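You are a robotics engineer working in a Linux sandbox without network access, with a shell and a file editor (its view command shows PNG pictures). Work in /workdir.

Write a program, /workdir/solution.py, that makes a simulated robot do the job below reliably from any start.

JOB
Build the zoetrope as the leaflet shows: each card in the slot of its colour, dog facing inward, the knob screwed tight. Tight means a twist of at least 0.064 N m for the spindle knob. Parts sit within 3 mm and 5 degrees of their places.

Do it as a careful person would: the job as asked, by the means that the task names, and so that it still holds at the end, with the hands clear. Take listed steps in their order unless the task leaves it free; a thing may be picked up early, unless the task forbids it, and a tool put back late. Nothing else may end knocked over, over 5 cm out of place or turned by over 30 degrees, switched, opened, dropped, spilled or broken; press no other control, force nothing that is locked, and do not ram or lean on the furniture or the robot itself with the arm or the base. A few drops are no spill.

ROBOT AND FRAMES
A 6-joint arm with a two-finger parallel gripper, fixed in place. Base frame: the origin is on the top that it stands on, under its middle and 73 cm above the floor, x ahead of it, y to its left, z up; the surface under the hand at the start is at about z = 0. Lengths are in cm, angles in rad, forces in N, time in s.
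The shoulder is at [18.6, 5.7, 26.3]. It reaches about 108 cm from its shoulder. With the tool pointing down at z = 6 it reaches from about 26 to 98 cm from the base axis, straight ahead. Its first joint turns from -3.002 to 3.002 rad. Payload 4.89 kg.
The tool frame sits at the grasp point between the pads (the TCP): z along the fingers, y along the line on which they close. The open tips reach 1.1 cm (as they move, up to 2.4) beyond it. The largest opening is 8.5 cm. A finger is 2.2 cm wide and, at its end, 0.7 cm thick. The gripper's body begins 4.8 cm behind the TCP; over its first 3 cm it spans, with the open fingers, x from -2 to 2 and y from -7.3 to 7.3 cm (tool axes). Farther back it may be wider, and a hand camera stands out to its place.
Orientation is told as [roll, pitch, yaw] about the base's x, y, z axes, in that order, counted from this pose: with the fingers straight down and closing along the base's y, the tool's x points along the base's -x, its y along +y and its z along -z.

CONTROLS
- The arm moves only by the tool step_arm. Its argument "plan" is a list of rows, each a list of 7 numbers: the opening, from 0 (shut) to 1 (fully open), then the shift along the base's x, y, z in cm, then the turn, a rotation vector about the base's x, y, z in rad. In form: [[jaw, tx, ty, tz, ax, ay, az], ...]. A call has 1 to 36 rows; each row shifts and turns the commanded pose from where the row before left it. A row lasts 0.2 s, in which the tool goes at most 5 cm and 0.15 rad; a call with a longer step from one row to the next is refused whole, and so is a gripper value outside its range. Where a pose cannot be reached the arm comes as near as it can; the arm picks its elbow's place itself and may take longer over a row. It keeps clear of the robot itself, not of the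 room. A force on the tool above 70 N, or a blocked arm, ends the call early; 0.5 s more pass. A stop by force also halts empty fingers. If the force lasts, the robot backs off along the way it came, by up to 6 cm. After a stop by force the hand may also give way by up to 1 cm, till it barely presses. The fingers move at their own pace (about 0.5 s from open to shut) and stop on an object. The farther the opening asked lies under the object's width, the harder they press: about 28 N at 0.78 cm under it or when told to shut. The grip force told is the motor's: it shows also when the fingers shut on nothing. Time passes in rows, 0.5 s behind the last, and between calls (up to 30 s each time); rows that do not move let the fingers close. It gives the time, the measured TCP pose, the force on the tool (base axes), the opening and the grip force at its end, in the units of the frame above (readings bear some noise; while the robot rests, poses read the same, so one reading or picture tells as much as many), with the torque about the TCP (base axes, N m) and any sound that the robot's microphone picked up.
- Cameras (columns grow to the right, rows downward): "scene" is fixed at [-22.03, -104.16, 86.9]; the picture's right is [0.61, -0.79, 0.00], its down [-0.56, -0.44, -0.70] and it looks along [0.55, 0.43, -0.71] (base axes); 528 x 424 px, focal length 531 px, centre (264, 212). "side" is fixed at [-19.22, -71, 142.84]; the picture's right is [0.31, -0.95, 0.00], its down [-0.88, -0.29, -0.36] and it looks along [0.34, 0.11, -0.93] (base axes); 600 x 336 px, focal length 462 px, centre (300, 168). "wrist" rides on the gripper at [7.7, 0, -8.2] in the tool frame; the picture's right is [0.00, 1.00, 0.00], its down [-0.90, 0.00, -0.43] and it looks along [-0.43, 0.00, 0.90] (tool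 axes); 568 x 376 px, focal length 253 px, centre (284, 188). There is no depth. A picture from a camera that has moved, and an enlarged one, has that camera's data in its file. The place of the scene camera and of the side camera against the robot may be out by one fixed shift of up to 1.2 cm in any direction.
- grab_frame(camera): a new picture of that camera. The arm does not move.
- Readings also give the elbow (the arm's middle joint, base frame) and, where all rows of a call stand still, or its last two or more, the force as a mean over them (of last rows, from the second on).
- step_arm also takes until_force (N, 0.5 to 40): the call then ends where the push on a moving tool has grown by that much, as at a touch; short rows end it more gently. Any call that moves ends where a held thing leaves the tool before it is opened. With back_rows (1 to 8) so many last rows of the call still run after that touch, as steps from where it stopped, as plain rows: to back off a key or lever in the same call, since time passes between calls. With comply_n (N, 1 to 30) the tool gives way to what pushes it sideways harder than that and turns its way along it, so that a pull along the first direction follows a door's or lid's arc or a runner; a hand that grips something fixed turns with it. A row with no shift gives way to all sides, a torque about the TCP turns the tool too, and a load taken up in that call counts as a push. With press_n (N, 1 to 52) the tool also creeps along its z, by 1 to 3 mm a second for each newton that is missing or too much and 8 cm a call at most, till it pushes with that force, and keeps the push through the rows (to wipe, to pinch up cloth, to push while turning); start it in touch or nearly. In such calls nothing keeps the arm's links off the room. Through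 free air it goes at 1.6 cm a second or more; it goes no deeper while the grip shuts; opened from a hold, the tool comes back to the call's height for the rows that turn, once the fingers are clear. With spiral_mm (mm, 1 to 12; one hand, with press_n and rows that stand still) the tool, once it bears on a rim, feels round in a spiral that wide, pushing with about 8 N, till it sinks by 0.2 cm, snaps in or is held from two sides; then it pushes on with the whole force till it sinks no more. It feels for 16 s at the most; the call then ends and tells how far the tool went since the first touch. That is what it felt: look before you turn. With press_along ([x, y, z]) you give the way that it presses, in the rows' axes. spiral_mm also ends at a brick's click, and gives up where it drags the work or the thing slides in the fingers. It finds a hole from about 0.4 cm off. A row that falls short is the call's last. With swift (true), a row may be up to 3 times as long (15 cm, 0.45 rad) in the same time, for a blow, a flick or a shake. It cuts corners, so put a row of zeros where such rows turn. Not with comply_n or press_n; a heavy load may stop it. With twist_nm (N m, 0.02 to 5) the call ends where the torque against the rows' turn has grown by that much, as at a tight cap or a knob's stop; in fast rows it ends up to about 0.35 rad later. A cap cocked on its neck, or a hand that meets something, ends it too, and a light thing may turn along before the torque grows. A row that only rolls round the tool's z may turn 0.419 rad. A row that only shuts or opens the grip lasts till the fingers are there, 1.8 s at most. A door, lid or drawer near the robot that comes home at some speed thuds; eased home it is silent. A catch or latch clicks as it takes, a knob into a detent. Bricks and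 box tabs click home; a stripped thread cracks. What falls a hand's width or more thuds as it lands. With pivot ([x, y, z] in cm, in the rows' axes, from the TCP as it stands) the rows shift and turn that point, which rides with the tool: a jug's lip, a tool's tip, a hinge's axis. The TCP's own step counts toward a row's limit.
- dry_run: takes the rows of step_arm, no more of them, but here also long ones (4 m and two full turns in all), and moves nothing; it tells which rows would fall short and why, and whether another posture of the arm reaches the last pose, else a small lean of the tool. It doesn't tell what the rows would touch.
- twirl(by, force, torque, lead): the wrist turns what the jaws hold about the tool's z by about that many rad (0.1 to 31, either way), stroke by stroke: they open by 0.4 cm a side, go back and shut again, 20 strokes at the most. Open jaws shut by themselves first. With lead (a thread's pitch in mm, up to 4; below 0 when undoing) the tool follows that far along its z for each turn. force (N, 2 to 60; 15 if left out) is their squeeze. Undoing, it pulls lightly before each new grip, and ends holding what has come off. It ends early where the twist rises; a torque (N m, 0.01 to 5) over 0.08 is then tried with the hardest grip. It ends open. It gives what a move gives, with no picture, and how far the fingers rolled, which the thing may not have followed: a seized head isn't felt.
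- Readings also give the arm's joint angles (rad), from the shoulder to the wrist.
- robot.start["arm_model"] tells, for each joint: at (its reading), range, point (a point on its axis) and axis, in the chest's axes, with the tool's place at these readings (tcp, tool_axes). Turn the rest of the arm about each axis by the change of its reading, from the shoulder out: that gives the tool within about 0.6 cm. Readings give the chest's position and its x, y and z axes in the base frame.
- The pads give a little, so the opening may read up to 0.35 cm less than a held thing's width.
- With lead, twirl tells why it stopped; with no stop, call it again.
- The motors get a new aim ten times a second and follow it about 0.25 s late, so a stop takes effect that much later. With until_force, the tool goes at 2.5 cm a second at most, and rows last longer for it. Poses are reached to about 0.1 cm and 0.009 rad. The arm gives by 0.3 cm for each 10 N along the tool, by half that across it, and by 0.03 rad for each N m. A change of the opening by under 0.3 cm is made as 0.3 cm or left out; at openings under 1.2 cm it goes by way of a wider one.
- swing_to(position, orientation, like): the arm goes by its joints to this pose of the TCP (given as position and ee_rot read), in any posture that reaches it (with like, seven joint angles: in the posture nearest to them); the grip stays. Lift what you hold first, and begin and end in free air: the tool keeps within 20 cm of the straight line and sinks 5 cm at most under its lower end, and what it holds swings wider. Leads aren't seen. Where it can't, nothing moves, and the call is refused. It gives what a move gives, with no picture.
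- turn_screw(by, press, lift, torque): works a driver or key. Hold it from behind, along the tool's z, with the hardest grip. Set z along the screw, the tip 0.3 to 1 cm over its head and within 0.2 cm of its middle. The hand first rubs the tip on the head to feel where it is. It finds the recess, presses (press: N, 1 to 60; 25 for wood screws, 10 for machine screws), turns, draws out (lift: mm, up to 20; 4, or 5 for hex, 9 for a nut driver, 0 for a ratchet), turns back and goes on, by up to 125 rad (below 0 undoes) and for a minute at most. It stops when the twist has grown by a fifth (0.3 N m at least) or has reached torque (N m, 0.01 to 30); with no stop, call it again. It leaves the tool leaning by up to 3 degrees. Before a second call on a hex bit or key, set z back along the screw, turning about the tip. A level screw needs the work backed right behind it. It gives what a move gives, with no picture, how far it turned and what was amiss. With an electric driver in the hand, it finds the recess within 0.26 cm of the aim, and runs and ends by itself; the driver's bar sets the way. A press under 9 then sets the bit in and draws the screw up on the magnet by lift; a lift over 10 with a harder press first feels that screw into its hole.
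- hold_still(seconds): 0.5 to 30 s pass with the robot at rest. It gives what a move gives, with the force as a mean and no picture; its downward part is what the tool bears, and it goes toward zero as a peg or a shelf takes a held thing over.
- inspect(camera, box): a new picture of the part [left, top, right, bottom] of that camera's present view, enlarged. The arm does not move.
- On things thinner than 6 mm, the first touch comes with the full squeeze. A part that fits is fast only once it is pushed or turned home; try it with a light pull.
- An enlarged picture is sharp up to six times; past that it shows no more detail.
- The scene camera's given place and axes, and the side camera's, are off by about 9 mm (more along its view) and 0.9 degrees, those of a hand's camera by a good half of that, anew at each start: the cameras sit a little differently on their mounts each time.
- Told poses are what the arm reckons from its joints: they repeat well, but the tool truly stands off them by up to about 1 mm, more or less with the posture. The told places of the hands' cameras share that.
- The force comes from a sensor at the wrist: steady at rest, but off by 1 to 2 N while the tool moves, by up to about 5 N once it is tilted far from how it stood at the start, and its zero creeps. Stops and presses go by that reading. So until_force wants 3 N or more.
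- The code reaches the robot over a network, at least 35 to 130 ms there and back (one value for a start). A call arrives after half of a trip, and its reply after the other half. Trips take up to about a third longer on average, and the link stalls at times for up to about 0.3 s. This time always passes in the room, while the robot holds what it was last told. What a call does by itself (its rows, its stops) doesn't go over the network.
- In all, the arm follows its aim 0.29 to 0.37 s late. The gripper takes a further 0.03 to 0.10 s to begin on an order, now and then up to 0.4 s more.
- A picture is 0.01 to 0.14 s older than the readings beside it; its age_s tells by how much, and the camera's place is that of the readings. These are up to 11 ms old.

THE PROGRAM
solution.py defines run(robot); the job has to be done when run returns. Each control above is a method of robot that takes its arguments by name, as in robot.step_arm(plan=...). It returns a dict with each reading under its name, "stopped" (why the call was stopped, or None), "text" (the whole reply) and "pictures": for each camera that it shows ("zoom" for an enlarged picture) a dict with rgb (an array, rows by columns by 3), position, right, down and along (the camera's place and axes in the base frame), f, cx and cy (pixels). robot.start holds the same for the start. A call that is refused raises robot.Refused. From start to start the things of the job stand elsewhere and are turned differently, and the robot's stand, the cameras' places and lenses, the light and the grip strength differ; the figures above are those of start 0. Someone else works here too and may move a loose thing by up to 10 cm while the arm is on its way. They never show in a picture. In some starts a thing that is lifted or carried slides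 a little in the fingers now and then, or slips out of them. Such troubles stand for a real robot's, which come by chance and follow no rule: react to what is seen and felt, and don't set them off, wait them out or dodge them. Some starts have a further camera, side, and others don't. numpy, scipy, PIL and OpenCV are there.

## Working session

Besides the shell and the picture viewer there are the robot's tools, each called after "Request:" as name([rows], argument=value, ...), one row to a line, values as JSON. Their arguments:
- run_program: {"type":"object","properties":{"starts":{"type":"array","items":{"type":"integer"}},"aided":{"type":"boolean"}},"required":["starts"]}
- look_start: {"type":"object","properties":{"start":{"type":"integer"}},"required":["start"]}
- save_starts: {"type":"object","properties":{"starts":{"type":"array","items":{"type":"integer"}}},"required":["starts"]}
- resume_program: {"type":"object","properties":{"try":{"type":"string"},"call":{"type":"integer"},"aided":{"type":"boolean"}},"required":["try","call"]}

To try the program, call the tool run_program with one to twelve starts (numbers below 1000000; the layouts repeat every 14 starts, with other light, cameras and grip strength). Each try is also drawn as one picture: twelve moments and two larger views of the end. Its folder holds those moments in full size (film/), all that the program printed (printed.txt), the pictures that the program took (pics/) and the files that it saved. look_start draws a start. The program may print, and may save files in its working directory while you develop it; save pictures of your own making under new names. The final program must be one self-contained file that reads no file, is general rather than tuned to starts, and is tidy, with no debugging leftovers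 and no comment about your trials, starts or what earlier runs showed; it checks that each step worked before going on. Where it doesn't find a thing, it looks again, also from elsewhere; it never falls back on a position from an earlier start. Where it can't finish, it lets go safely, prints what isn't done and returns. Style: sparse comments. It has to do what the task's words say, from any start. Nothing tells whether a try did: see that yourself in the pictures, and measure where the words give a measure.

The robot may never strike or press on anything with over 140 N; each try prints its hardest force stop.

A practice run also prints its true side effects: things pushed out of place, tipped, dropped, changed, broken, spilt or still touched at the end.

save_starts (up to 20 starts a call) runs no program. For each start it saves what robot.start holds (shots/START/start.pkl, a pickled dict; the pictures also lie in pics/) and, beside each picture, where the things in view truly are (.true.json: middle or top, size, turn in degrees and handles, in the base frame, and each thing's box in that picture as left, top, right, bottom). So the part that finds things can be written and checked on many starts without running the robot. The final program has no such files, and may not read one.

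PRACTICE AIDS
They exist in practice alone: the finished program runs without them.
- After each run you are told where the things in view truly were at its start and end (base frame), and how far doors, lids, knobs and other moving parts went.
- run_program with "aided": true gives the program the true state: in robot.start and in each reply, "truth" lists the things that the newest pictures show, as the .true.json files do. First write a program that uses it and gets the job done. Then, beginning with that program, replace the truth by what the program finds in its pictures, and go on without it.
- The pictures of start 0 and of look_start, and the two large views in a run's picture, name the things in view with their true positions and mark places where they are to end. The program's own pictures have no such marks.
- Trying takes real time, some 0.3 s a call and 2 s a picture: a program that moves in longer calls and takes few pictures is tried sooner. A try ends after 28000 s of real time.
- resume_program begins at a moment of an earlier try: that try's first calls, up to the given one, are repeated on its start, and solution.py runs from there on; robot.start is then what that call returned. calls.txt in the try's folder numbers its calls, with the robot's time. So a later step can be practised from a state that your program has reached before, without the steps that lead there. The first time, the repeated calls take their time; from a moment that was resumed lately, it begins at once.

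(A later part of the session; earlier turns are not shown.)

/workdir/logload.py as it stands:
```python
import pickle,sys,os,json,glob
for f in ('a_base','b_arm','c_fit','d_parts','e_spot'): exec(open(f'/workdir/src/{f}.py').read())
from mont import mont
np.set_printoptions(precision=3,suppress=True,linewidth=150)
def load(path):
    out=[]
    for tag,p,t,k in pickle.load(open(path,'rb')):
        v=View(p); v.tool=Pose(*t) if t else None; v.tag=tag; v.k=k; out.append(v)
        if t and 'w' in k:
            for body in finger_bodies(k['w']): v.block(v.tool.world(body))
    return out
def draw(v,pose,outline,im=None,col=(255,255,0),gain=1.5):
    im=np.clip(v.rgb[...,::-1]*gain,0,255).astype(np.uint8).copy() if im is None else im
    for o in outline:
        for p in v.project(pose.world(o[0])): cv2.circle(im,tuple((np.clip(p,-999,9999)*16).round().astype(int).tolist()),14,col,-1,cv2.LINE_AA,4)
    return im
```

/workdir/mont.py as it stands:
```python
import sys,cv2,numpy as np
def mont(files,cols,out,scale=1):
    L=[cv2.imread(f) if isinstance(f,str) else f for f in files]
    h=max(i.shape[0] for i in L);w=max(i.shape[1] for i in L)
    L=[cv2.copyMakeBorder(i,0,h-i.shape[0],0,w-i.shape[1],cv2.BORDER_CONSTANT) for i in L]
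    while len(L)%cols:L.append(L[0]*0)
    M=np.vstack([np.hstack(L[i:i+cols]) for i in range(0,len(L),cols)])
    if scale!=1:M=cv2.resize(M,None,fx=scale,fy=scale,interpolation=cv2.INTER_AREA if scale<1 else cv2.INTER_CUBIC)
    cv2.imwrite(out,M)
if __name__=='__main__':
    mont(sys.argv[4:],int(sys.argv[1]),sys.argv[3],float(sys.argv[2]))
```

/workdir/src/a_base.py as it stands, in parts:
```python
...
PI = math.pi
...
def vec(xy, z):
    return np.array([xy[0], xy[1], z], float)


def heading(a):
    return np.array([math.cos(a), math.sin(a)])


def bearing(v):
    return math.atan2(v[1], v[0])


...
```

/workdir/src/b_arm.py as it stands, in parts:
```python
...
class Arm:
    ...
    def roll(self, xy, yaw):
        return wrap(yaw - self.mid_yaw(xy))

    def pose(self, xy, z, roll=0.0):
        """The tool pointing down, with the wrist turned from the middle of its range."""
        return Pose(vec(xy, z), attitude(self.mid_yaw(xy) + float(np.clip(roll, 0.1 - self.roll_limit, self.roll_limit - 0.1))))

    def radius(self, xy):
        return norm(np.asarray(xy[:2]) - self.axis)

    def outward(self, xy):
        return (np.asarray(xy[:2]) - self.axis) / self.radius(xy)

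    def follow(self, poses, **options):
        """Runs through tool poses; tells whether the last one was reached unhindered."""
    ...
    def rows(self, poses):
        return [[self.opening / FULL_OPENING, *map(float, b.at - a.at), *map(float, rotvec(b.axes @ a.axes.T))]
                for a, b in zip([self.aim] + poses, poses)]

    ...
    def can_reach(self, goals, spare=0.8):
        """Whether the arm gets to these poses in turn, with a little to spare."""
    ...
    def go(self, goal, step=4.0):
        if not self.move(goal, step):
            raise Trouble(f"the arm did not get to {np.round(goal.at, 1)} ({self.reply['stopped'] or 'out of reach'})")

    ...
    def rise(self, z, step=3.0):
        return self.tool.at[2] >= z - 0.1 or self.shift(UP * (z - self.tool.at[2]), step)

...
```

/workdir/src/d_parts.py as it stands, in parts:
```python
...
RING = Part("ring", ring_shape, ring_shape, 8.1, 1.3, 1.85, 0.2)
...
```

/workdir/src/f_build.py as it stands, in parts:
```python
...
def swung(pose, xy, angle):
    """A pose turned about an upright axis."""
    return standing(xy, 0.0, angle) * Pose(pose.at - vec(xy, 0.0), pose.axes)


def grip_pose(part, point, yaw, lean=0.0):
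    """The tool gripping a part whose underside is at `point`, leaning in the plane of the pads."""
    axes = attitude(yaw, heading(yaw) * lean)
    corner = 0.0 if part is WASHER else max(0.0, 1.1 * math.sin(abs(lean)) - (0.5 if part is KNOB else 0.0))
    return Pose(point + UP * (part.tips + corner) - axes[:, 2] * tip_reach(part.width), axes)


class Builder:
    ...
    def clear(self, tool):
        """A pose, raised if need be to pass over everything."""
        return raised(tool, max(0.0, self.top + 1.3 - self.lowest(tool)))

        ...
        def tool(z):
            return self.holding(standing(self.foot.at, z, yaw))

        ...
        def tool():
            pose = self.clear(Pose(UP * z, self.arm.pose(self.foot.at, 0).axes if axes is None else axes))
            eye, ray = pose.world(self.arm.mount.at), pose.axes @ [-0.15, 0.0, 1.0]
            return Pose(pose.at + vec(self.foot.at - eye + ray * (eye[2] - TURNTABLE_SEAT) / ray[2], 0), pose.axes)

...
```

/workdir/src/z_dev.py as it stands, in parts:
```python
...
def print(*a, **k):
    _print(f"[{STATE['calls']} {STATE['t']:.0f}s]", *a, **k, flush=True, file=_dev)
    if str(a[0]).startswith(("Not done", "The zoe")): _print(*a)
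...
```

```bash
cd /workdir && sed -n 420,900p src/f_build.py; cat src/z_dev.py
```

```text
            self.wheel = standing(self.foot.at, seat, (self.arm.tool * self.held).yaw)
        self.release()

    def threaded(self, part, seat):
        """Whether a part is seen to be on the spindle."""
        for roll in (0.0, 2.0):
            self.view_stand(lambda: self.arm.pose(self.foot.at, 17.0, roll))
            pose = self.measure(part, raised(self.foot, seat) if part is not TURNTABLE else self.wheel or raised(self.foot, seat))
            if pose and norm(pose.at[:2] - self.foot.at[:2]) < 0.25:
                self.wheel = pose if part is TURNTABLE else self.wheel
                return True
        return False

    def start_knob(self):
        self.pick(KNOB)
        yaw = self.plan_placing(SPINDLE_TOP, liked=2.6)
        self.over_spindle(yaw)
        if self.lower(SPINDLE_TOP - 0.8, 0.08, 5.0):
            raise Trouble("the knob missed the spindle")
        self.screw()

    def stroke(self, angle, step, **options):
        """Turns the hand clockwise about the spindle; gives how far it got."""
        arm, before = self.arm, yaw_and_lean(self.arm.tool.axes)[0]
        rows = max(1, min(36, int(angle / step)))
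        arm.follow([swung(arm.aim, self.foot.at, -step * k) for k in range(1, rows + 1)], **options)
        return (before - yaw_and_lean(arm.tool.axes)[0] + 0.3) % (2 * PI) - 0.3

    def screw(self):
        arm, turned = self.arm, 0.0
        while turned < 70:
            room = arm.roll(arm.tool.at, yaw_and_lean(arm.tool.axes)[0]) + 2.5
            if room > 0.5:
                turned += self.stroke(room, 0.14, press_n=3.0, press_along=[0.0, 0.0, -1.0], twist_nm=0.08)
                self.check_hold()
                if arm.reply["stopped"] and self.tighten():
                    break
                continue
            self.part = None
            arm.jaws(KNOB.width + 1.3)
            arm.trim(arm.pose(self.foot.at, arm.tool.at[2], 2.6))
            arm.jaws(0.0)
            self.part = KNOB
            self.check_hold()
        else:
            self.release()
            raise Trouble("the knob does not get tight")
        print("turned", turned)
        self.tight = True
        self.release()

    def tighten(self):
        """Turns on gently until the knob is home; tells whether it holds the twist asked for."""
        twists = []
        while len(twists) < 9 and not (len(twists) > 1 and min(twists[-2:]) > 0.17):
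            self.stroke(0.04, 0.04)
            twists.append(self.arm.reply["torque"][2])
        print("twists", twists)
        return np.mean(twists[-3:]) > 1.5 * TIGHT

    # Cards

    def measure_card(self, card, rough):
        """The exact pose of a card, from a picture of either face, or None if it is not there."""
        arm, views = self.arm, []
        yaw = rough.yaw + (PI if abs(arm.roll(rough.at, rough.yaw)) > PI / 2 else 0)
        for choices in self.leanings(rough.at, [yaw]):
            planned = self.choose([(0, [grip_pose(card, rough.at + vec(2.2 * heading(yaw) + 3.3 * side * heading(yaw + PI / 2), 12.0 - card.tips), yaw, lean)
                                        for side in (1, -1)]) for _, lean in choices])
            if planned:
                break
        else:
            raise Trouble(f"the {card.name} is out of reach")
        arm.opening = 2.4
        for tool in planned:
            self.travel(tool)
            views.append(arm.look(rough.world(box((-4, 4), (-1.5, 1.5), (2, CARD_TALL)))))
        pose = fit_card(card, views, rough)
        if not pose:
            return None
        light = {}
        for view in views:
            side = np.sign(pose.local(view.eye.at)[1])
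            face = pose.world(box(np.linspace(-2, 2, 7), (side * CARD_THICK / 2,), np.linspace(2.5, 5.8, 7)))
            light[side] = np.percentile(view.sample(view.project(face))[:, 1], 70)
        if len(light) < 2 or max(light.values()) < 1.5 * min(light.values()):
            return None
        pose = pose if light[1] > light[-1] else pose.nudged([0, 0, 0, 0, 0, PI])
        return Pose(pose.at, turn(UP * pose.yaw) @ turn([0.0, -math.asin(pose.axes[2, 0]), 0.0]))

    def plan_card(self, card, pose, place):
        """A grip on a card with which the arm can both take it and set it in."""
        for choices in self.leanings(pose.at, [pose.yaw, pose.yaw + PI]):
            options = []
            for yaw, lean in choices:
                grip = grip_pose(card, pose.world(UP * card.tips) - UP * card.tips, yaw, lean)
                poses = [grip, raised(grip, self.top + 1.3 - pose.at[2]), place * pose.inverse() * grip]
                options.append((max(abs(self.arm.roll(p.at, yaw_and_lean(p.axes)[0])) for p in poses), poses))
            chosen = self.choose([option for option in options if option[0] < self.arm.roll_limit - 0.05])
            if chosen:
                return chosen[0]
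        return None

    def view_wheel(self, axes=None, z=16.0):
        """Measures the turntable with the camera about over its middle."""
        def tool():
            pose = self.clear(Pose(UP * z, self.arm.pose(self.foot.at, 0).axes if axes is None else axes))
            eye, ray = pose.world(self.arm.mount.at), pose.axes @ [-0.15, 0.0, 1.0]
            return Pose(pose.at + vec(self.foot.at - eye + ray * (eye[2] - TURNTABLE_SEAT) / ray[2], 0), pose.axes)

        self.view_stand(tool)

    def spin(self, k):
        """Turns the turntable a little by its rim at an empty slot."""
        arm = self.arm
        self.view_wheel()
        place = self.wheel * slot(k)
        yaw = place.yaw + (PI if abs(arm.roll(place.at, place.yaw)) > PI / 2 else 0)
        grip = Pose(vec(place.world([0, -0.1, 0]), TURNTABLE_SEAT + 1.3 + tip_reach(2.0)), attitude(yaw))
        arm.opening = 3.6
        self.travel(raised(grip, 1.5))
        arm.trim(raised(grip, 1.5))
        if not arm.sink(grip.at[2], 0.3, 5.0) or abs(arm.jaws(1.8) - 1.9) > 0.4:
            raise Trouble("the fingers did not get hold of the turntable's rim")
        angle = math.copysign(0.36, arm.roll(place.at, yaw))
        arm.follow([swung(arm.aim, self.foot.at, angle * t) for t in np.linspace(0.1, 1, 10)], until_force=12.0)
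        self.wheel = swung(self.wheel, self.foot.at, angle)
        self.release()
        self.view_wheel()

    def set_card(self, k):
        arm, card = self.arm, CARDS[k]
        self.top = TURNTABLE_SEAT + SLOT_FLOOR + CARD_TALL
        for tried in range(4):
            on_wheel = card in self.brought and not tried
            pose = self.measure_card(card, raised(self.wheel * slot(k), 0.6) if on_wheel else self.locate(card))
            grip = pose and self.plan_card(card, pose, self.wheel * slot(k))
            if grip:
                break
            if pose:
                self.spin(k)
        else:
            raise Trouble(f"found no way to take the {card.name}")
        arm.opening = 2.0
        self.travel(raised(grip, card.tall - card.tips + 1.0))
        self.take(card, pose, grip)
        mouth = TURNTABLE_SEAT + SLOT_TOP
        for tried, (x, y) in enumerate(((0, 0), (0, 0), (0.15, 0), (-0.15, 0), (0, 0.12), (0, -0.12), (0.3, 0), (-0.3, 0))):
            self.view_wheel(self.holding(self.wheel * slot(k)).axes)
            self.measure_hold(touched=tried > 0)
            place = (self.wheel * slot(k)).nudged([x, y, 0, 0, 0, 0])
            arm.trim(self.clear(self.holding(place)))
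            self.brought.add(card)
            if self.lower(mouth + 0.7, 0.5, 5.0):
                arm.trim(self.holding(raised(place, SLOT_TOP - SLOT_FLOOR + 0.6)))
                self.lower(place.at[2] - 0.3, 0.1, 6.0)
            if self.underside() < mouth - 0.75:
                return self.release()
            print(f"  the {card.name} stopped {self.underside() - place.at[2]:.1f} cm above its seat")
            self.held = arm.tool.inverse() * raised(arm.tool * self.held, mouth - 0.17 - self.underside())
        raise Trouble(f"the {card.name} does not go in")

    def card_stands(self, k):
        """Whether a card is seen to be in its slot."""
        for side in (0.0, PI):
            yaw = (self.wheel * slot(k)).yaw + side
            yaw += PI if not side and abs(self.arm.roll(self.foot.at, yaw)) > PI / 2 else 0
            self.view_wheel(self.arm.pose(self.foot.at, 0, self.arm.roll(self.foot.at, yaw)).axes)
            place = self.wheel * slot(k)
            view = self.look(place.world(CARDS[k].hull(1.0)))
            pose, quality = fit([view], band_shape, place, (0.1, 0.2, 0.1, 0.003, 0.003, 0.02), (0.3, 0.15, 0.08))
            print("   card check", k, np.round(place.local(pose.at), 2), round(quality, 2), band_colour([view], pose))
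            if quality > 0.5 and norm(pose.at - place.at) < 0.45 and band_colour([view], pose) == k:
                return True
        return False

    # Ring

    def set_ring(self):
        arm = self.arm
        self.view_wheel()
        self.pick(RING)
        self.measure_hold()
        yaw = self.plan_placing(RING_SEAT)
        self.travel(self.holding(standing(self.foot.at, self.top + 1.5, yaw)))
        self.measure_hold()
        arm.trim(self.holding(standing(self.foot.at, self.top + 0.6, yaw)))
        self.lower(RING_SEAT - 0.3, 0.08, 4.0)
        print("ring at", self.underside())
        self.top = RING_SEAT + RING.tall + 0.8
        self.release()

    def ring_sits(self):
        self.view_wheel(z=24.0)
        seat = raised(self.foot, RING_SEAT)
        pose, quality = fit([self.look(seat.world(RING.hull(1.0)))], ring_shape, seat, (1, 1, 0.5, 0.05, 0.05, 0), (0.8, 0.4, 0.2, 0.1))
        print("   ring check", np.round(pose.at - seat.at, 2), np.round(np.degrees(pose.axes[:2, 2]), 1), quality)
        return quality > 0.5 and norm(pose.at - seat.at) < 0.35

    def attempt(self, name, step, check, *arguments):
        """Tries a step until it is seen to be done; tells whether it is."""
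        for _ in range(4):
            try:
                try:
                    step(*arguments)
                except Trouble as trouble:
                    print(f"Trouble with {name}: {trouble}")
                    self.recover()
                if check(*arguments):
                    return True
            except Trouble as trouble:
                print(f"Trouble with {name}: {trouble}")
        return False

    def build(self):
        steps = [("the foot", self.prepare, lambda: self.bench is not None),
                 ("the collar", self.thread, self.threaded, COLLAR, FOOT_TOP),
                 ("the first washer", self.thread, self.threaded, WASHER, COLLAR_TOP),
                 ("the turntable", self.thread, self.threaded, TURNTABLE, TURNTABLE_SEAT),
                 ("the second washer", self.thread, self.threaded, WASHER, HUB_TOP),
                 ("the knob", self.start_knob, lambda: self.tight),
                 *[(f"the {card.name}", self.set_card, self.card_stands, k) for k, card in enumerate(CARDS)],
                 ("the ring", self.set_ring, self.ring_sits)]
        for done, step in enumerate(steps):
            if not self.attempt(*step):
                print("Not done:", ", ".join(name for name, *_ in steps[done:]))
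                break
        else:
            print("The zoetrope is built.")
        self.arm.rise(LOOK_HEIGHT + 4)


def run(robot):
    Builder(robot).build()


# ---- development logging ----
import pickle, inspect as _inspect, time as _time
np.set_printoptions(precision=2, suppress=True, linewidth=200)
LOG, STATE = [], {"calls": 0, "t": 0, "truth": {}}
_print = print
_dev = open("dev.txt", "w")
def print(*a, **k):
    _print(f"[{STATE['calls']} {STATE['t']:.0f}s]", *a, **k, flush=True, file=_dev)
    if str(a[0]).startswith(("Not done", "The zoe")): _print(*a)
class Spy:
    def __init__(s, robot): s.robot = robot; s.start = robot.start; s.Refused = robot.Refused
    def __getattr__(s, n):
        f = getattr(s.robot, n)
        def g(**k):
            r = f(**k); STATE["calls"] += 1; STATE["t"] = r.get("time_s", STATE["t"])
            for t in r.get("truth", []): STATE["truth"].setdefault(t["name"], {})
            if "truth" in r and r.get("pictures"): STATE["last"] = r["truth"]
            extra = [l for l in r["text"].split("\n") if n == "step_arm" and not l.startswith(("time_s", "position", "ee_rot", "wrist_force", "mean force", "torque", "width", "finger_force", "joint", "elbow", "chest", "truth"))]
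            if STATE["calls"] > 1500 + STATE.get("extra", 0): raise RuntimeError("too long")
            if extra: print("   !", [e[:70] for e in extra], r["position"], "F", r["wrist_force"], "w", r["width"])
            return r
        return g
_look = Arm.look
def look(self, points=None):
    v = _look(self, points); v.call = STATE["calls"]
    v.entry = dict(w=self.width, call=v.call, truth=STATE.get("last"), fits=[])
    tag = "/".join(f.function for f in _inspect.stack(0)[1:5] if f.function not in ("look", "g", "wrapped"))
    LOG.append((tag, dict(rgb=v.rgb, f=v.f, cx=v.centre[0] + .5, cy=v.centre[1] + .5, position=v.eye.at, right=v.eye.axes[:, 0], down=v.eye.axes[:, 1], along=v.eye.axes[:, 2]), (v.tool.at, v.tool.axes), v.entry))
    return v
Arm.look = look
_fit = fit
def fit(views, shape, guess, spread, reaches):
    p, q = _fit(views, shape, guess, spread, reaches)
    for v in views:
        v.entry["fits"].append((q, np.vstack([p.world(o[0]) for o in shape(p.local(v.eye.at))])))
    print("     fit", shape.__name__, p.at, f"q={q:.2f}")
    return p, q
def wrap_method(name, after=None):
    f = getattr(Builder, name)
    def wrapped(self, *a, **k):
        before = self.held
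        if not after: print(" >", name, *[getattr(x, "name", getattr(x, "at", x)) for x in a if not callable(x)])
        r = f(self, *a, **k)
        if after: after(self, before, r, a)
        return r
    setattr(Builder, name, wrapped)
_recover = Builder.recover
def recover(self):
    part = self.part
    _recover(self)
    if part:
        self.overlook(self.arm.tool.at)
        for t in STATE.get("last", []):
            if norm(np.array(t["centre"][:2]) - self.arm.tool.at[:2]) < 16: print("   NOTE after", part.name, "|", t["name"], t["centre"], t["tilt"]) if (t["tilt"] > 1 or part.name.split()[-1] in t["name"] and "card" not in t["name"]) else 0
Builder.recover = recover
def _held(self, before, r, a):
    d = before.inverse() * self.held
    print("     hold change", self.held.at - before.at, np.degrees(rotvec(self.held.axes @ before.axes.T)), "w", self.arm.width)
    LOG[-1][3]["held"] = (self.held.at, self.held.axes); LOG[-1][3]["held0"] = (before.at, before.axes); LOG[-1][3]["part"] = self.part.name
    if STATE.get("last"):
        p = self.arm.tool * self.held
        mid = p.world([0, 0, {"turntable": 1.4}.get(self.part.name, self.part.tall / 2)])
        t = min(STATE["last"], key=lambda t: norm(t["centre"] - mid)); print("     truth", t["name"], t["centre"] - mid, "tilt", t["tilt"], "mine", round(np.degrees(math.acos(min(1, p.axes[2, 2]))), 1))
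for n in ("thread", "start_knob", "set_card", "set_ring", "search", "survey", "refind_foot", "draw_near", "spin", "recover", "take"): wrap_method(n)
wrap_method("threaded", lambda s, b, r, a: print("   threaded", a[0].name, r))
wrap_method("measure_hold", _held)
wrap_method("lower", lambda s, b, r, a: print("     lower", np.round(a[0], 2), r, round(s.underside(), 2), s.arm.force))
wrap_method("locate", lambda s, b, r, a: print("   located", a[0].name, r.at, round(np.degrees(r.yaw))))
wrap_method("plan_grip", lambda s, b, r, a: print("   grip", r and (r[0].at, round(s.arm.roll(r[0].at, yaw_and_lean(r[0].axes)[0]), 2), yaw_and_lean(r[0].axes)[1])))
wrap_method("calibrate", lambda s, b, r, a: print("   calibrated", s.foot.at, s.arm.mount.at))
def run(robot):
    t0 = _time.process_time()
    try: Builder(Spy(robot)).build()
    except Exception:
        import traceback; print(traceback.format_exc()); _print("CRASH")
    finally:
        print("cpu", round(_time.process_time() - t0))
        pickle.dump(LOG, open("log.pkl", "wb"))
```

```bash
cd /workdir && ls runs | tail -30 && cat lv.py && cat src/x_phys.py | head -60 && python - <<'E'
import pickle
for s in (9,11,12,13):
    st=pickle.load(open(f'shots/{s}/start.pkl','rb'))
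    print(s, st['position'], st['joint angles'], st['ee_rot'])
st=pickle.load(open(f'shots/0/start.pkl','rb'))
print(st['arm_model'])
E
```

```text
013_start18
013_start19
013_start20
014_start21
014_start22
014_start23
014_start24
014_start25
014_start26
014_start27
015_start22
016_start22
017_start4
018_start0
018_start1
018_start2
018_start3
018_start4
018_start5
019_start10
019_start11
019_start12
019_start13
019_start6
019_start7
019_start8
019_start9
020_start9
021_start9
022_start9
# usage: lv.py run out cols call1 call2 ... | tag:xyz  (draws fits)
from logload import *
run,out,cols=sys.argv[1:4]
V=load(glob.glob(f'runs/{run}*/log.pkl')[0])
sel=[]
for a in sys.argv[4:]:
    if a=='list':
        for v in V: print(v.k['call'],v.tag,[round(f[0],2) for f in v.k['fits']])
    elif a.startswith('tag:'): sel+=[v for v in V if v.tag.startswith(a[4:])]
    elif '-' in a:
        lo,hi=map(int,a.split('-')); sel+=[v for v in V if lo<=v.k['call']<=hi]
    else: sel+=[min(V,key=lambda v:abs(v.k['call']-int(a)))]
ims=[]
for v in sel:
    im=np.clip(v.rgb[...,::-1]*1.3,0,255).astype(np.uint8).copy()
    if not os.environ.get('RAW'):
      for (q,pts),col in zip(v.k['fits'],[(255,255,0),(0,255,255),(255,0,255),(0,255,0)]*9):
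        for p in v.project(pts): cv2.circle(im,tuple((np.clip(p,-999,9999)*16).round().astype(int).tolist()),14,col,-1,cv2.LINE_AA,4)
    im=cv2.resize(im,(568,376))
    cv2.putText(im,f"{v.k['call']} {v.tag[:34]} {[round(f[0],2) for f in v.k['fits']][:4]}",(4,14),0,0.45,(255,255,255),1,cv2.LINE_AA)
    ims.append(im)
if ims: mont(ims,int(cols),out)

import pickle
LOG=[]
def keep(tag,v,**k):
    LOG.append((tag,dict(rgb=v.rgb,f=v.f,cx=v.centre[0]+.5,cy=v.centre[1]+.5,position=v.eye.at,right=v.eye.axes[:,0],down=v.eye.axes[:,1],along=v.eye.axes[:,2]),(v.tool.at,v.tool.axes),k))
def run(robot):
    try: main(robot)
    finally: pickle.dump(LOG,open('log.pkl','wb'))
def main(robot):
    np.set_printoptions(precision=2,suppress=True)
    a=Arm(robot)
    T={}
    for t in robot.start['truth']: T.setdefault(t['name'],[]).append(t)
    def st(tag): print('  ',tag,a.tool.at,'w',a.width,'F',a.force,a.reply['torque'],(a.reply['stopped'] or '')[:70],[ (k,v) for k,v in a.reply.items() if 'sound' in k or 'heard' in k])
    def P(xy,z,yaw,lean=(0,0)): return Pose(vec(xy,z),attitude(yaw,lean))
    def over(xy,z,yaw,lean=(0,0),high=16):
        a.rise(high); a.go(P(xy,max(z,high),yaw,lean)); a.go(P(xy,z,yaw,lean))
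    def truth(name,near=None):
        g=robot.grab_frame(camera='wrist'); L=[t for t in g['truth'] if t['name']==name and (near is None or norm(np.array(t['centre'][:2])-near[:2])<1.5)]
        print('   truth',[ (t['centre'],t['yaw'],t['tilt'],t['foot_top_z']) for t in L]); return L
    foot=standing(T['zoetrope foot'][0]['centre'])
    m=a.mid_yaw(foot.at); views=[]
    for dy,z in ((0,26),(1.4,12),(2.8,26),(2.8,12),(0,12),(-1.4,26),(-2.8,12),(-1.4,12)):
        a.go(P(foot.at[:2]+heading(m+dy)*2,z,m+dy)); views.append(a.look(foot.world(drum(8,0,1))))
    x=np.zeros(9); m0=a.mount
    def fp(x):
        p=foot.nudged([*x[6:8],0,0,0,0]); return Pose(p.at,p.axes@np.diag([1+x[8],1+x[8],1]))
    for reach in (1.2,.6,.3,.15,.1):
        p=fp(x); marks=[trace(v,p,foot_shape(v.eye.at-p.at),reach) for v in views]
        def mis(x):
            for v in views: v.eye=v.tool*m0.nudged(x[:6])
            return np.concatenate([edge_misfit(v,fp(x),k) for v,k in zip(views,marks)])
        x=solve(mis,x,[.5]*3+[.01]*3+[2,2,.005],max(reach/3,.02)); r=mis(x)
    a.mount=m0.nudged(x[:6]); foot=standing(fp(x).at); print('cal',x*10,np.median(abs(r)),foot.at)
    def pick(name,i,part):
        p=standing(T[name][i]['centre'],part.rest); yaw=a.mid_yaw(p.at); r,h=part.radius,part.tall
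        a.opening=2*r+2.4
        over(p.at,part.rest+h+6,yaw)
        v=a.look(p.world(drum(r+.6,0,h))); keep(name,v)
        p,q=fit([v],part.shape,p,[1,1,0,0,0,0],[.4,.2,.1]); print(name,p.at,q)
        z=part.rest+part.tips+tip_reach(2*r)
        a.trim(P(p.at,z+h+1,yaw)); a.sink(z); a.jaws(0); st('shut')
        held=a.tool.inverse()*p; held=Pose([held.at[0],0,held.at[2]],DOWN_POSE)
        a.rise(z+2,.5); a.rise(16); st('lifted')
        return held
    def inhand(name,held,part):
        p=a.tool*held
        v=a.look(p.world(drum(part.radius+.5,-.3,part.tall))); keep(name+' held',v,held=(held.at,held.axes),w=a.width)
        if part is WASHER: hyp=[p.nudged([x,0,0,0,0,0]) for x in np.arange(-10,11)*.06]; sp=[.2,.1,.003,0,.001,0]
        else: hyp=[p.nudged([x,0,z,0,b,0]) for b in np.arange(-4,5)*.06 for x in np.arange(-10,11)*.06 for z in np.arange(-10,11)*.06]; sp=[.2,.1,.2,0,.1,0]
        p2,q=fit([v],part.held_shape,likeliest(v,part.held_shape,hyp),sp,[.12,.08,.05]); print('   inhand',p.local(p2.at),np.degrees(rotvec(p.axes.T@p2.axes)),q)
        return a.tool.inverse()*p2
    table=None
    def centre():
        nonlocal foot,table
        if table is None:
            v=a.look(foot.world(drum(7.5,0,1))); keep('foot',v)
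            foot,q=fit([v],foot_shape,foot,[1,1,0,0,0,0],[.4,.2,.1]); print('   foot',foot.at,q)
        else:
            v=a.look(table.world(drum(6.5,0,1))); keep('mounted',v)
9 [-18.3, -75.39, 26.56] [-2.053, 0.763, 0.0, 0.969, 1.73, 1.571, -2.054] [0.0, 0.0, 0.001]
11 [-20.11, -74.99, 23.82] [-2.075, 0.782, 0.0, 1.007, 1.791, 1.573, -2.077] [-0.002, 0.002, 0.002]
12 [42.01, -43.87, 34.13] [-1.122, 0.169, 0.0, 1.655, 1.826, 1.571, -1.122] [-0.002, 0.0, 0.0]
13 [42.8, -21.1, 29.62] [-0.84, -0.145, 0.0, 2.094, 1.951, 1.574, -0.845] [-0.002, 0.004, 0.005]
{'at': [-1.14581, 0.15341, 0.0, 1.86471, 2.01865, 1.57149, -1.1472], 'range': [[-2.96706, 2.96706], [-1.65806, 1.95477], [0.0, 0.0], [0.03491, 2.86234], [-1.15192, 4.76475], [-2.96706, 2.96706], [-3.05433, 3.05433]], 'point': [[6.0, 0.0, 0.0], [18.57, 5.69, 0.0], [18.57, 5.69, 0.0], [9.31, -5.63, 42.0], [23.89, -37.83, 25.05], [35.46, -32.59, 25.05], [39.57, -41.71, 15.06]], 'axis': [[0.0, 0.0, 1.0], [0.9111, 0.4122, 0.0], [0.0, 0.0, 0.0], [0.9111, 0.4122, 0.0], [-0.9111, -0.4122, 0.0], [-0.4122, 0.9111, -0.0007], [-0.0004, -0.0009, -1.0]], 'slides': [False, False, False, False, False, False, False], 'tcp': [39.57, -41.73, 0.85], 'tool_axes': [[-1.0, -0.0014, 0.0004], [-0.0014, 1.0, -0.0009], [-0.0004, -0.0009, -1.0]]}
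```

```bash
cd /workdir && cat data.py && cat lay.py && for s in 9 11 12; do echo == $s; head -30 runs/019_start$s/dev.txt | cut -c1-220; done
```

```text
from logload import *
def layout(s):
    best={}
    for k in range(s%14,54,14):
        for f in glob.glob(f'/workdir/shots/{k}/pics/*.true.json'):
            T=json.load(open(f))['things']
            for n in {t['name'] for t in T}:
                L=[t for t in T if t['name']==n]
                if len(L)>len(best.get(n,[])): best[n]=L
    return best
def dataset():
    for f in sorted(glob.glob('/workdir/runs/01[34]_start*/log.pkl')):
        s=int(f.split('start')[1].split('/')[0]); T=layout(s)
        if s==18: T['zoetrope foot'][0]['centre']=[49.5,-8.4,4.1]
        V=load(f)
        if s==18: V=[v for v in V]
        yield s,T,V
def cardpose(t): return standing(t['centre'],1.6,math.radians(t['yaw']+180))
PAL=np.array([(0,0,255),(0,128,255),(0,255,255),(0,200,0),(200,200,0),(255,0,0),(160,0,120),(200,130,255),(70,100,70),(255,255,255),(110,150,190),(40,70,110),(0,150,170)],np.uint8)
import json,glob,numpy as np,cv2,pickle,math
from mont import mont
L=[]
for s in range(14):
    im=np.full((420,420,3),255,np.uint8); k=2.4
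    P=lambda p:(int(210-p[1]*k*1),int(340-p[0]*k))
    seen=set()
    for f in glob.glob(f'shots/{s}/pics/*.true.json'):
        for t in json.load(open(f))['things']:
            key=(t['name'],tuple(t['centre']))
            if key in seen: continue
            seen.add(key)
            c=t['centre'];n=t['name'];sz=t['size']
            col={'zoetrope foot':(0,0,255),'rim ring':(0,0,160),'slotted turntable':(200,0,200),'bearing collar':(0,160,200),'spindle knob':(0,100,100),'nylon washer':(255,0,0)}.get(n,(0,0,0))
            if n in('picture card','card rack','peg block'):
                b=cv2.boxPoints(((0,0),(sz[0],sz[1]),t['yaw']))+c[:2]
                cv2.polylines(im,[np.array([P(p) for p in b])],True,col,1)
            else: cv2.circle(im,P(c),int(sz[0]/2*k),col,-1 if n!='rim ring' else 2)
    st=pickle.load(open(f'shots/{s}/start.pkl','rb'))
    cv2.circle(im,P([6,0]),int(92*k),(200,200,200),1); cv2.circle(im,P([6,0]),int(10*k),(100,100,100),1)
    cv2.drawMarker(im,P(st['position']),(0,160,0))
    cv2.putText(im,f"{s} z{st['position'][2]:.0f} {list(st['pictures'])}",(5,15),0,.45,(0,0,0))
    L.append(im)
mont(L,4,'pics/lay.png')
== 9
[1 1s]  > refind_foot 34.0
[5 3s]    ! ['out of reach, approached as far as the arm can: row 1 (row 1: the arm '] [-18.19, -75.25, 33.97] F [-0.3, 0.4, -0.2] w 8.51
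[5 3s] Trouble with the foot: the arm did not get to [ 27.5 -54.2  34. ] (out of reach)
[5 3s]  > recover
[8 7s]  > refind_foot
[12 8s]    ! ['out of reach, approached as far as the arm can: row 1 (row 1: the arm '] [-17.94, -75.14, 36.48] F [-0.6, -0.1, -0.1] w 8.51
[12 8s] Trouble with the foot: the arm did not get to [ 27.5 -54.2  26. ] (out of reach)
[12 8s]  > recover
[15 13s]  > refind_foot
[19 14s]    ! ['out of reach, approached as far as the arm can: row 1 (row 1: the arm '] [-17.44, -74.92, 38.8] F [-0.2, 0.2, 0.3] w 8.51
[19 14s] Trouble with the foot: the arm did not get to [ 27.5 -54.2  26. ] (out of reach)
[19 14s]  > recover
[22 18s]  > refind_foot
[26 20s]    ! ['out of reach, approached as far as the arm can: row 1 (row 1: the arm '] [-16.71, -74.63, 41.04] F [-0.2, 0.0, 0.4] w 8.51
[26 20s] Trouble with the foot: the arm did not get to [ 27.5 -54.2  26. ] (out of reach)
[26 20s]  > recover
[29 24s] Not done: the foot, the collar, the first washer, the turntable, the second washer, the knob, the red card, the orange card, the yellow card, the green card, the teal card, the blue card, the purple card, the pi
[29 24s] cpu 0
== 11
[1 1s]    ! ['out of reach, approached as far as the arm can: row 2 (row 2: the arm '] [-20.13, -74.97, 26.81] F [0.3, -0.2, -0.5] w 8.51
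[1 1s]  > refind_foot 34.0
[6 3s]    ! ['out of reach, approached as far as the arm can: row 1 (row 1: the arm '] [-20.13, -74.97, 26.8] F [0.2, -0.4, -0.7] w 8.51
[6 3s] Trouble with the foot: the arm did not get to [ 27.5 -54.2  34. ] (out of reach)
[6 3s]  > recover
[9 6s]    ! ['out of reach, approached as far as the arm can: row 1 (row 1: the arm '] [-20.13, -74.97, 26.8] F [0.3, -0.2, -0.4] w 8.51
[9 6s]  > refind_foot
[14 8s]    ! ['out of reach, approached as far as the arm can: row 1 (row 1: the arm '] [-20.13, -74.97, 26.8] F [0.4, -0.1, -0.5] w 8.51
[14 8s] Trouble with the foot: the arm did not get to [ 27.5 -54.2  26. ] (out of reach)
[14 8s]  > recover
[17 11s]    ! ['out of reach, approached as far as the arm can: row 1 (row 1: the arm '] [-20.13, -74.97, 26.8] F [0.2, -0.1, -0.5] w 8.51
[17 11s]  > refind_foot
[22 13s]    ! ['out of reach, approached as far as the arm can: row 1 (row 1: the arm '] [-20.13, -74.97, 26.8] F [0.2, -0.2, -0.5] w 8.51
[22 13s] Trouble with the foot: the arm did not get to [ 27.5 -54.2  26. ] (out of reach)
[22 13s]  > recover
[25 16s]    ! ['out of reach, approached as far as the arm can: row 1 (row 1: the arm '] [-20.13, -74.97, 26.8] F [0.6, -0.1, -0.5] w 8.51
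[25 16s]  > refind_foot
[30 18s]    ! ['out of reach, approached as far as the arm can: row 1 (row 1: the arm '] [-20.13, -74.97, 26.8] F [0.5, -0.2, -0.5] w 8.51
[30 18s] Trouble with the foot: the arm did not get to [ 27.5 -54.2  26. ] (out of reach)
[30 18s]  > recover
[33 21s]    ! ['out of reach, approached as far as the arm can: row 1 (row 1: the arm '] [-20.13, -74.97, 26.8] F [0.4, -0.1, -0.6] w 8.51
[33 21s] Not done: the foot, the collar, the first washer, the turntable, the second washer, the knob, the red card, the orange card, the yellow card, the green card, the teal card, the blue card, the purple card, the pi
[33 21s] cpu 0
== 12
[0 0s]  > refind_foot 34.0
[19 27s]    calibrated [ 50.81 -31.45   0.  ] [ 6.89  0.   -7.04]
[19 27s]  > survey
[34 41s]  > thread collar 2.0
[37 47s]    located collar [ 34.93 -26.96   0.  ] 0
[38 47s]    grip (array([ 34.93, -26.96,   2.66]), 0.0, array([0., 0.]))
[41 52s]      fit collar_shape [ 34.21 -26.24   0.  ] q=0.00
[41 52s]      fit knob_shape [ 34.29 -26.32   0.  ] q=0.00
[45 54s]    located collar [ 26.38 -23.03   0.  ] 0
[46 54s]    grip (array([ 26.38, -23.03,   2.66]), 0.0, array([0., 0.]))
[49 59s]      fit collar_shape [ 26.45 -22.93   0.  ] q=0.99
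[49 59s]      fit knob_shape [ 26.68 -22.56   0.  ] q=0.31
[49 59s]  > take collar [ 26.45 -22.93   0.  ] [ 26.45 -22.93   2.66]
[63 77s]      fit foot_shape [ 50.82 -31.43   0.  ] q=1.00
[64 77s]      fit <lambda> [ 50.9  -31.39  11.31] q=0.77
[64 77s]      hold change [ 0.01  0.02 -0.02] [-0.   0.6  0. ] w 2.41
[64 77s]      truth bearing collar [-0.02  0.    0.02] tilt 0 mine 0.9
[74 90s]      lower 7.4 True 7.35 [-0.5  0.   0. ]
[75 93s]      lower 2.5 True 2.59 [-0.6  0.1 -0.1]
[76 96s]    ! ['stopped in row 11: the force on the tool changed by as much as was ask'] [50.79, -31.43, 4.62] F [-0.2, -0.1, 1.0] w 2.41
[76 96s]      lower 1.5 False 2.01 [-0.2 -0.1  1. ]
[81 101s]      fit foot_shape [ 50.86 -31.41   0.  ] q=1.00
[82 101s]      fit collar_shape [ 50.85 -31.46   2.  ] q=0.76
[82 101s]      fit knob_shape [ 51.23 -31.78   2.  ] q=0.10
[82 101s]    threaded collar True
[82 101s]  > thread washer 3.8
[85 103s]    located washer [ 65.42 -38.65   2.1 ] 0
[86 103s]    grip (array([ 65.42, -38.65,   4.2 ]), 0.0, array([0., 0.]))
[89 107s]      fit washer_shape [ 65.4  -38.71   2.1 ] q=0.97
[89 107s]  > take washer [ 65.4  -38.71   2.1 ] [ 65.4  -38.71   4.2 ]
```

```bash
cd /workdir && cat solution.py | tail -50; cat runs/022_start9/printed.txt | cut -c1-400 | head -60; python - <<'E'
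import pickle,numpy as np
for s in range(54):
    st=pickle.load(open(f'shots/{s}/start.pkl','rb'))
    print(s%14, s, st['position'], st['joint angles'][:2])
E
```

```text
        return self.tool.at[2] >= z - 0.1 or self.shift(UP * (z - self.tool.at[2]), step)

    def jaws(self, opening):
        self.opening = float(np.clip(opening, 0, FULL_OPENING))
        self.follow([self.aim] * 3)
        return self.width

    def look(self, points=None):
        """A wrist picture, enlarged onto the given points, with the fingers masked."""
        lens = self.lens
        lens.eye = self.tool * self.mount
        half = lens.size / 2
        if points is not None:
            pixels = np.clip(lens.project(points), 0, lens.size)
            low, high = pixels.min(0), pixels.max(0)
            half = half * np.clip(((high - low) / lens.size).max(), 1 / 6, 1)
        if half[0] > 0.47 * lens.size[0]:
            view = View(self.robot.grab_frame(camera="wrist")["pictures"]["wrist"])
        else:
            middle = np.clip((low + high) / 2, half, lens.size - half)
            frame = [int(round(v)) for v in (*(middle - half), *(middle + half))]
            view = View(self.robot.inspect(camera="wrist", box=frame)["pictures"]["zoom"])
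        view.tool, view.eye = self.tool, lens.eye
        for body in finger_bodies(self.width):
            view.block(self.tool.world(body))
        return view

def run(robot):
    a=Arm(robot)
    def P(q1,r,z):
        xy=a.axis+r*heading(q1+math.asin(a.offset/r)); return Pose(vec(xy,z),attitude(q1+1.9))
    def probe():
        q=a.reply['joint angles'][0]; r=a.radius(a.tool.at); z=a.tool.at[2]; out=[]
        for d in ((.04,0,0),(-.04,0,0),(0,-3,0),(0,3,0),(0,0,3),(0,0,-3)):
            out.append('x' if 'fall short' in robot.dry_run(plan=a.rows([P(q+d[0],r+d[1],z+d[2])]))['text'] else 'ok')
        print(q,round(r),round(z),a.reply['joint angles'][1],out)
    probe(); a.rise(34); probe(); a.rise(38); probe()
    for r in (72,64,56):
        print(a.move(P(-2.054,r,38))); probe()
    ok=a.move(P(-1.6,55,38)); print(ok,a.reply['joint angles'])
    for z in (3,14,24,34,44):
        line=[]
        for r in (40,50,60,70,80):
            qs=np.arange(-1.7,-2.4,-0.025)
            poses=[P(-1.6,r,z)]+[P(q,r,z) for q in qs]
            t=robot.dry_run(plan=a.rows(poses))['text']
            if 'fall short' in t:
                k=int(t.split('row ')[1].split(',')[0].split(' ')[0]); line.append(f"r{r}:{qs[max(k-2,0)]:.2f}{'' if 'body' in t else '*'}")
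            else: line.append(f"r{r}:free")
        print(z,*line)
-2.053 79 27 0.763 ['ok', 'x', 'x', 'ok', 'ok', 'ok']
-2.054 79 34 0.747 ['ok', 'x', 'x', 'ok', 'ok', 'ok']
-2.054 79 38 0.757 ['ok', 'x', 'x', 'ok', 'ok', 'ok']
False
-2.053 79 38 0.745 ['ok', 'x', 'x', 'ok', 'ok', 'x']
False
-2.053 79 38 0.745 ['ok', 'x', 'x', 'ok', 'ok', 'x']
False
-2.053 79 38 0.745 ['ok', 'x', 'x', 'ok', 'ok', 'x']
False [-2.053, 0.745, 0.0, 0.705, 1.45, 1.571, -2.046]
3 r40:-1.70 r50:-1.70 r60:-1.70 r70:-1.70 r80:free
14 r40:-1.70 r50:-1.70 r60:-1.70 r70:-1.70 r80:-2.32
24 r40:-1.70 r50:-1.70 r60:-1.70 r70:-1.70 r80:-2.12
34 r40:-1.70 r50:-1.70 r60:-1.70 r70:-1.70 r80:-2.10
44 r40:-1.70 r50:-1.70 r60:-1.70 r70:-1.70 r80:-2.27
0 0 [39.59, -41.7, 27.15] [-1.147, 0.154]
1 1 [43.36, -21.09, 33.54] [-0.831, -0.166]
2 2 [30.39, -53.37, 33.06] [-1.372, 0.222]
3 3 [21.12, -37.73, 28.58] [-1.525, -0.183]
4 4 [50.13, -33.53, 29.78] [-0.894, 0.171]
5 5 [24.14, -40.97, 29.25] [-1.457, -0.08]
6 6 [38.96, -44.29, 33.43] [-1.176, 0.138]
7 7 [42.03, -31.04, 31.97] [-0.997, -0.033]
8 8 [24.44, -52.77, 33.79] [-1.477, 0.152]
9 9 [-18.3, -75.39, 26.56] [-2.053, 0.763]
10 10 [1.05, -46.69, 34.0] [-1.967, -0.066]
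11 11 [-20.11, -74.99, 23.82] [-2.075, 0.782]
12 12 [42.01, -43.87, 34.13] [-1.122, 0.169]
13 13 [42.8, -21.1, 29.62] [-0.84, -0.145]
0 14 [7.81, -48.88, 30.39] [-1.812, 0.012]
1 15 [53.89, -33.72, 31.49] [-0.845, 0.23]
2 16 [34.51, -32.42, 34.6] [-1.164, -0.166]
3 17 [46.96, -33.91, 27.67] [-0.946, 0.138]
4 18 [38.45, -34.47, 28.44] [-1.101, -0.007]
5 19 [6.86, -55.02, 32.51] [-1.801, 0.141]
6 20 [42.57, -28.79, 28.37] [-0.958, -0.026]
7 21 [24.98, -36.2, 30.82] [-1.422, -0.199]
8 22 [40.34, -42.74, 30.4] [-1.141, 0.152]
9 23 [10.25, -55.37, 35.35] [-1.738, 0.134]
10 24 [28.61, -41.07, 35.35] [-1.358, -0.075]
11 25 [10.09, -56.2, 26.55] [-1.738, 0.223]
12 26 [28.77, -40.05, 36.55] [-1.349, -0.101]
13 27 [55.51, -8.95, 27.1] [-0.449, 0.079]
0 28 [30.97, -50.84, 36.49] [-1.353, 0.155]
1 29 [-16.14, -75.89, 30.99] [-2.025, 0.744]
2 30 [44.9, -11.43, 31.51] [-0.623, -0.215]
3 31 [-2.73, -55.96, 28.09] [-1.965, 0.215]
4 32 [41.8, -47.37, 32.76] [-1.15, 0.241]
5 33 [18.08, -54.46, 33.71] [-1.595, 0.15]
6 34 [2.84, -49.46, 35.55] [-1.908, -0.01]
7 35 [23.22, -38.06, 30.4] [-1.473, -0.169]
8 36 [32.95, -27.85, 33.02] [-1.155, -0.274]
9 37 [48.56, -25.79, 33.82] [-0.817, 0.005]
10 38 [9.64, -49.79, 35.82] [-1.77, -0.002]
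11 39 [-19.18, -75.17, 31.8] [-2.065, 0.749]
12 40 [43.86, -46.06, 34.51] [-1.11, 0.236]
13 41 [44.18, -18.81, 29.54] [-0.778, -0.141]
0 42 [-20.91, -74.77, 23.91] [-2.086, 0.782]
1 43 [17.28, -40.09, 30.73] [-1.623, -0.176]
2 44 [28.24, -34.68, 29.92] [-1.332, -0.182]
3 45 [4.83, -52.34, 26.9] [-1.852, 0.129]
4 46 [63.98, 7.87, 27.3] [-0.096, 0.265]
5 47 [13.41, -56.83, 27.61] [-1.677, 0.234]
6 48 [22.42, -40.63, 28.83] [-1.497, -0.101]
7 49 [26.92, -37.27, 29.24] [-1.379, -0.134]
8 50 [46.6, -39.94, 27.42] [-1.014, 0.227]
9 51 [47.67, -38.57, 35.73] [-0.984, 0.162]
10 52 [26.77, -54.27, 31.02] [-1.438, 0.223]
11 53 [-12.62, -76.56, 29.6] [-1.981, 0.74]
```

View /workdir/pics/lay.png

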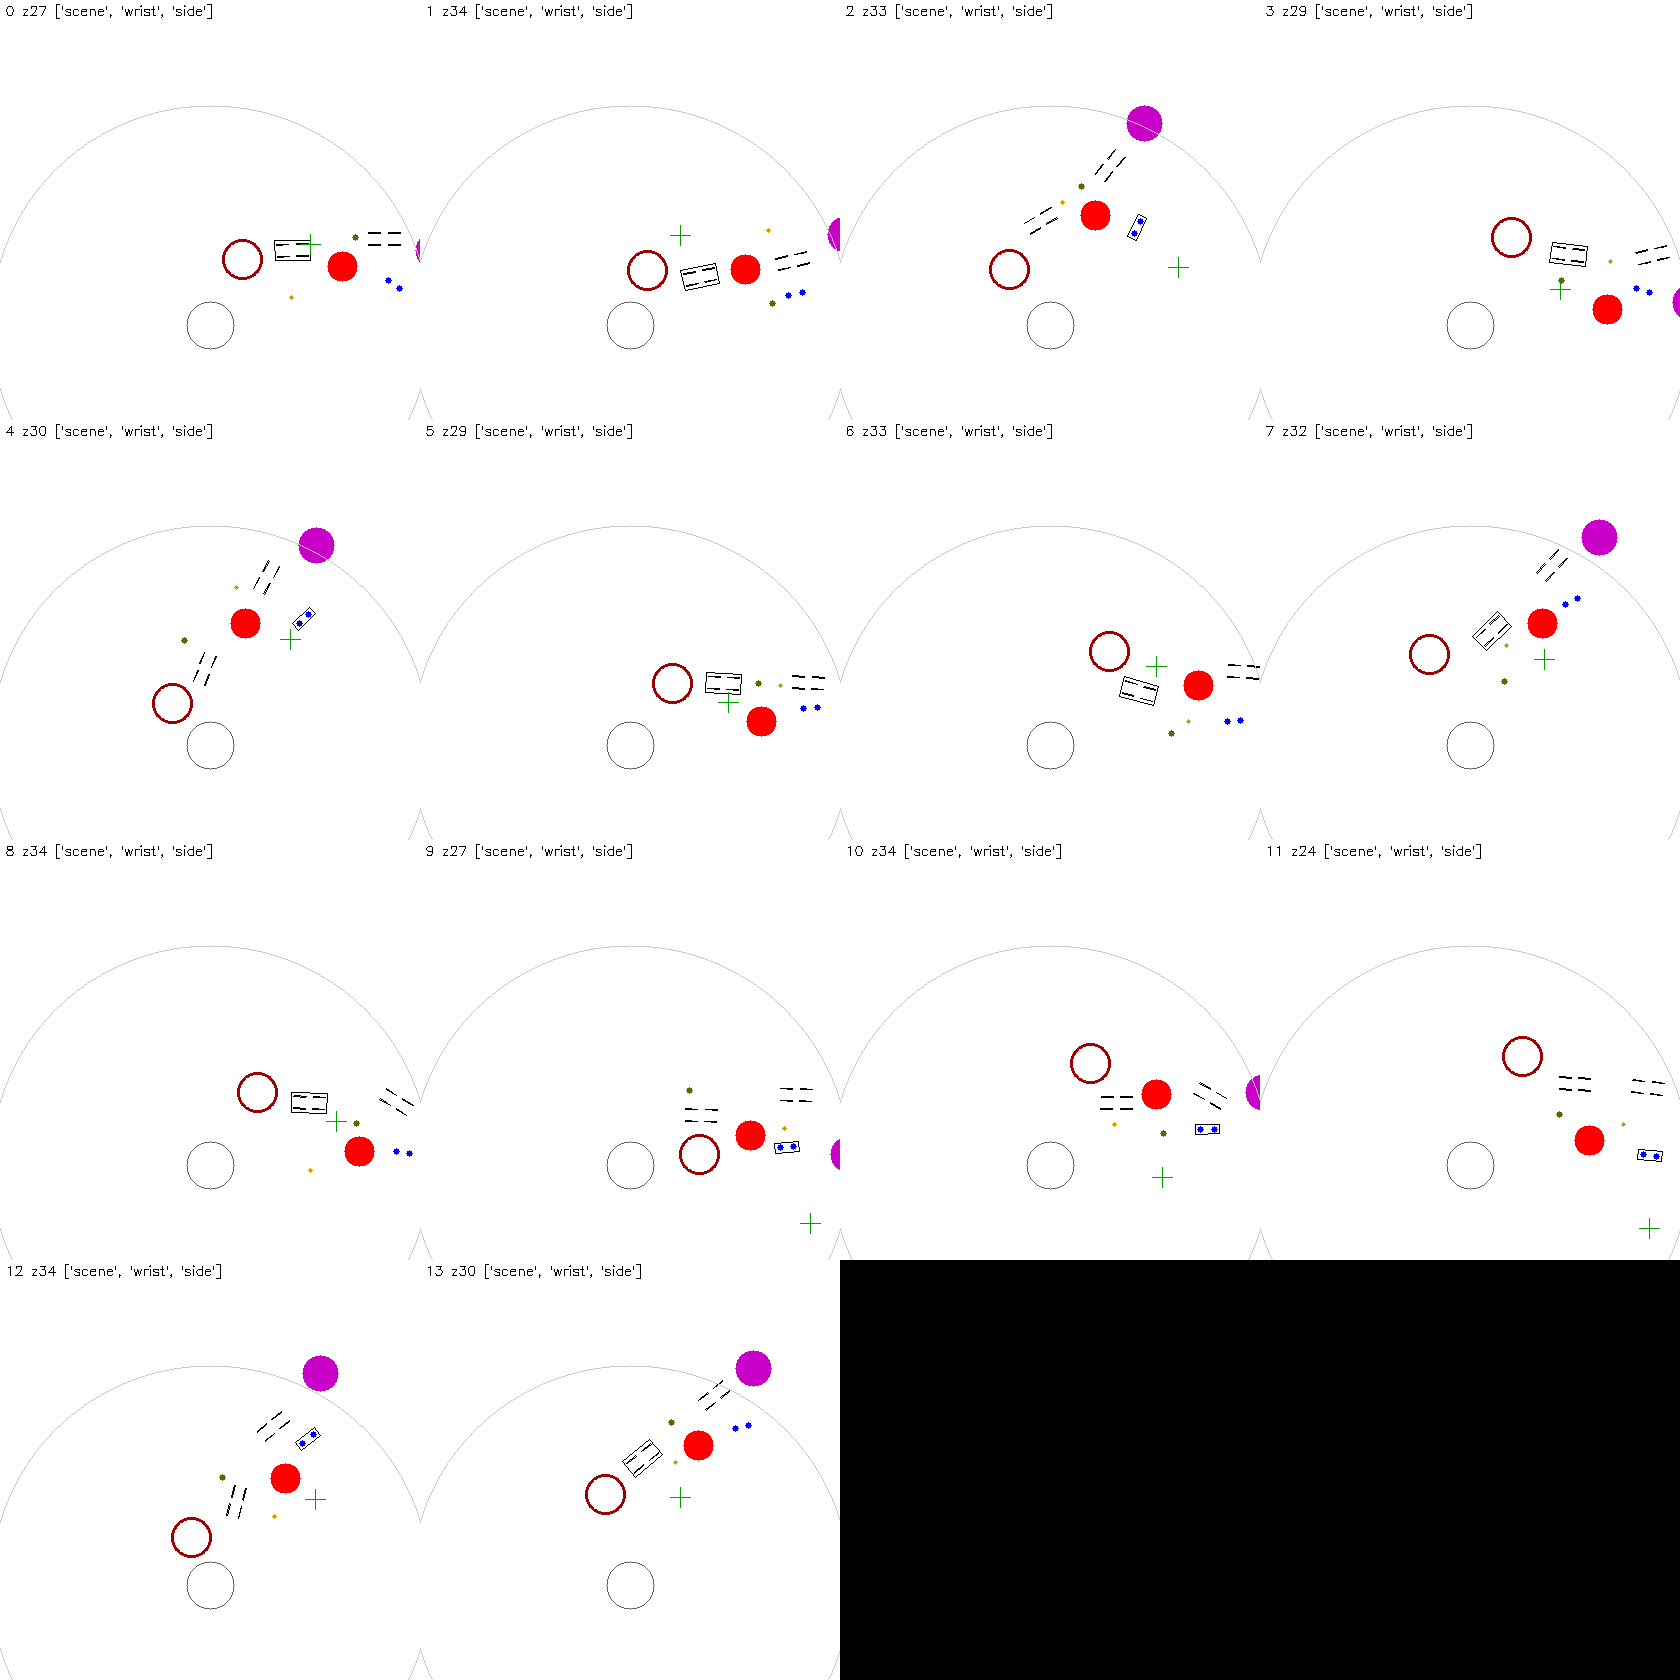

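```bash
cd /workdir && cat src/a_base.py src/b_arm.py src/c_fit.py src/d_parts.py src/e_spot.py src/f_build.py > solution.py && cat >> solution.py <<'E'

def run(robot):
    np.set_printoptions(precision=1,suppress=True)
    b=Builder(robot); a=b.arm
    ring=[t for t in robot.start['truth'] if t['name']=='rim ring'][0]['centre']
    print('ring',ring)
    while abs(bearing(a.outward(a.tool.at)))>1.4:
        ok=a.follow([swung(a.aim,a.axis,0.04*k) for k in range(1,5)]); print(ok,a.rise(34),a.reply['joint angles'],a.tool.at)
    a.rise(34)
    a.go(a.pose(a.axis+45*a.outward(ring),30))
    c=vec(ring,0); b0=bearing(a.outward(c))
    for d in np.arange(-4,5)*PI/8:
        p=c+vec(7.15*heading(b0+d),0)
        for side in (PI/2,-PI/2):
            yaw=b0+d+side; s=np.sign(heading(yaw)@-a.outward(p)+1e-6); line=[]
            for lean in (0,.12,.24,.36,.5):
                g=grip_pose(RING,p,yaw,s*lean)
                line.append('ok' if a.can_reach([b.clear(g),g]) else ('b' if 'body' in robot.dry_run(plan=a.rows([b.clear(g),g]))['text'] else 'x'))
            print(round(d,2),'r',round(a.radius(p),1),'roll',round(a.roll(p,yaw),1),'lean',s,*line)
E
```

```text
(no output)
```

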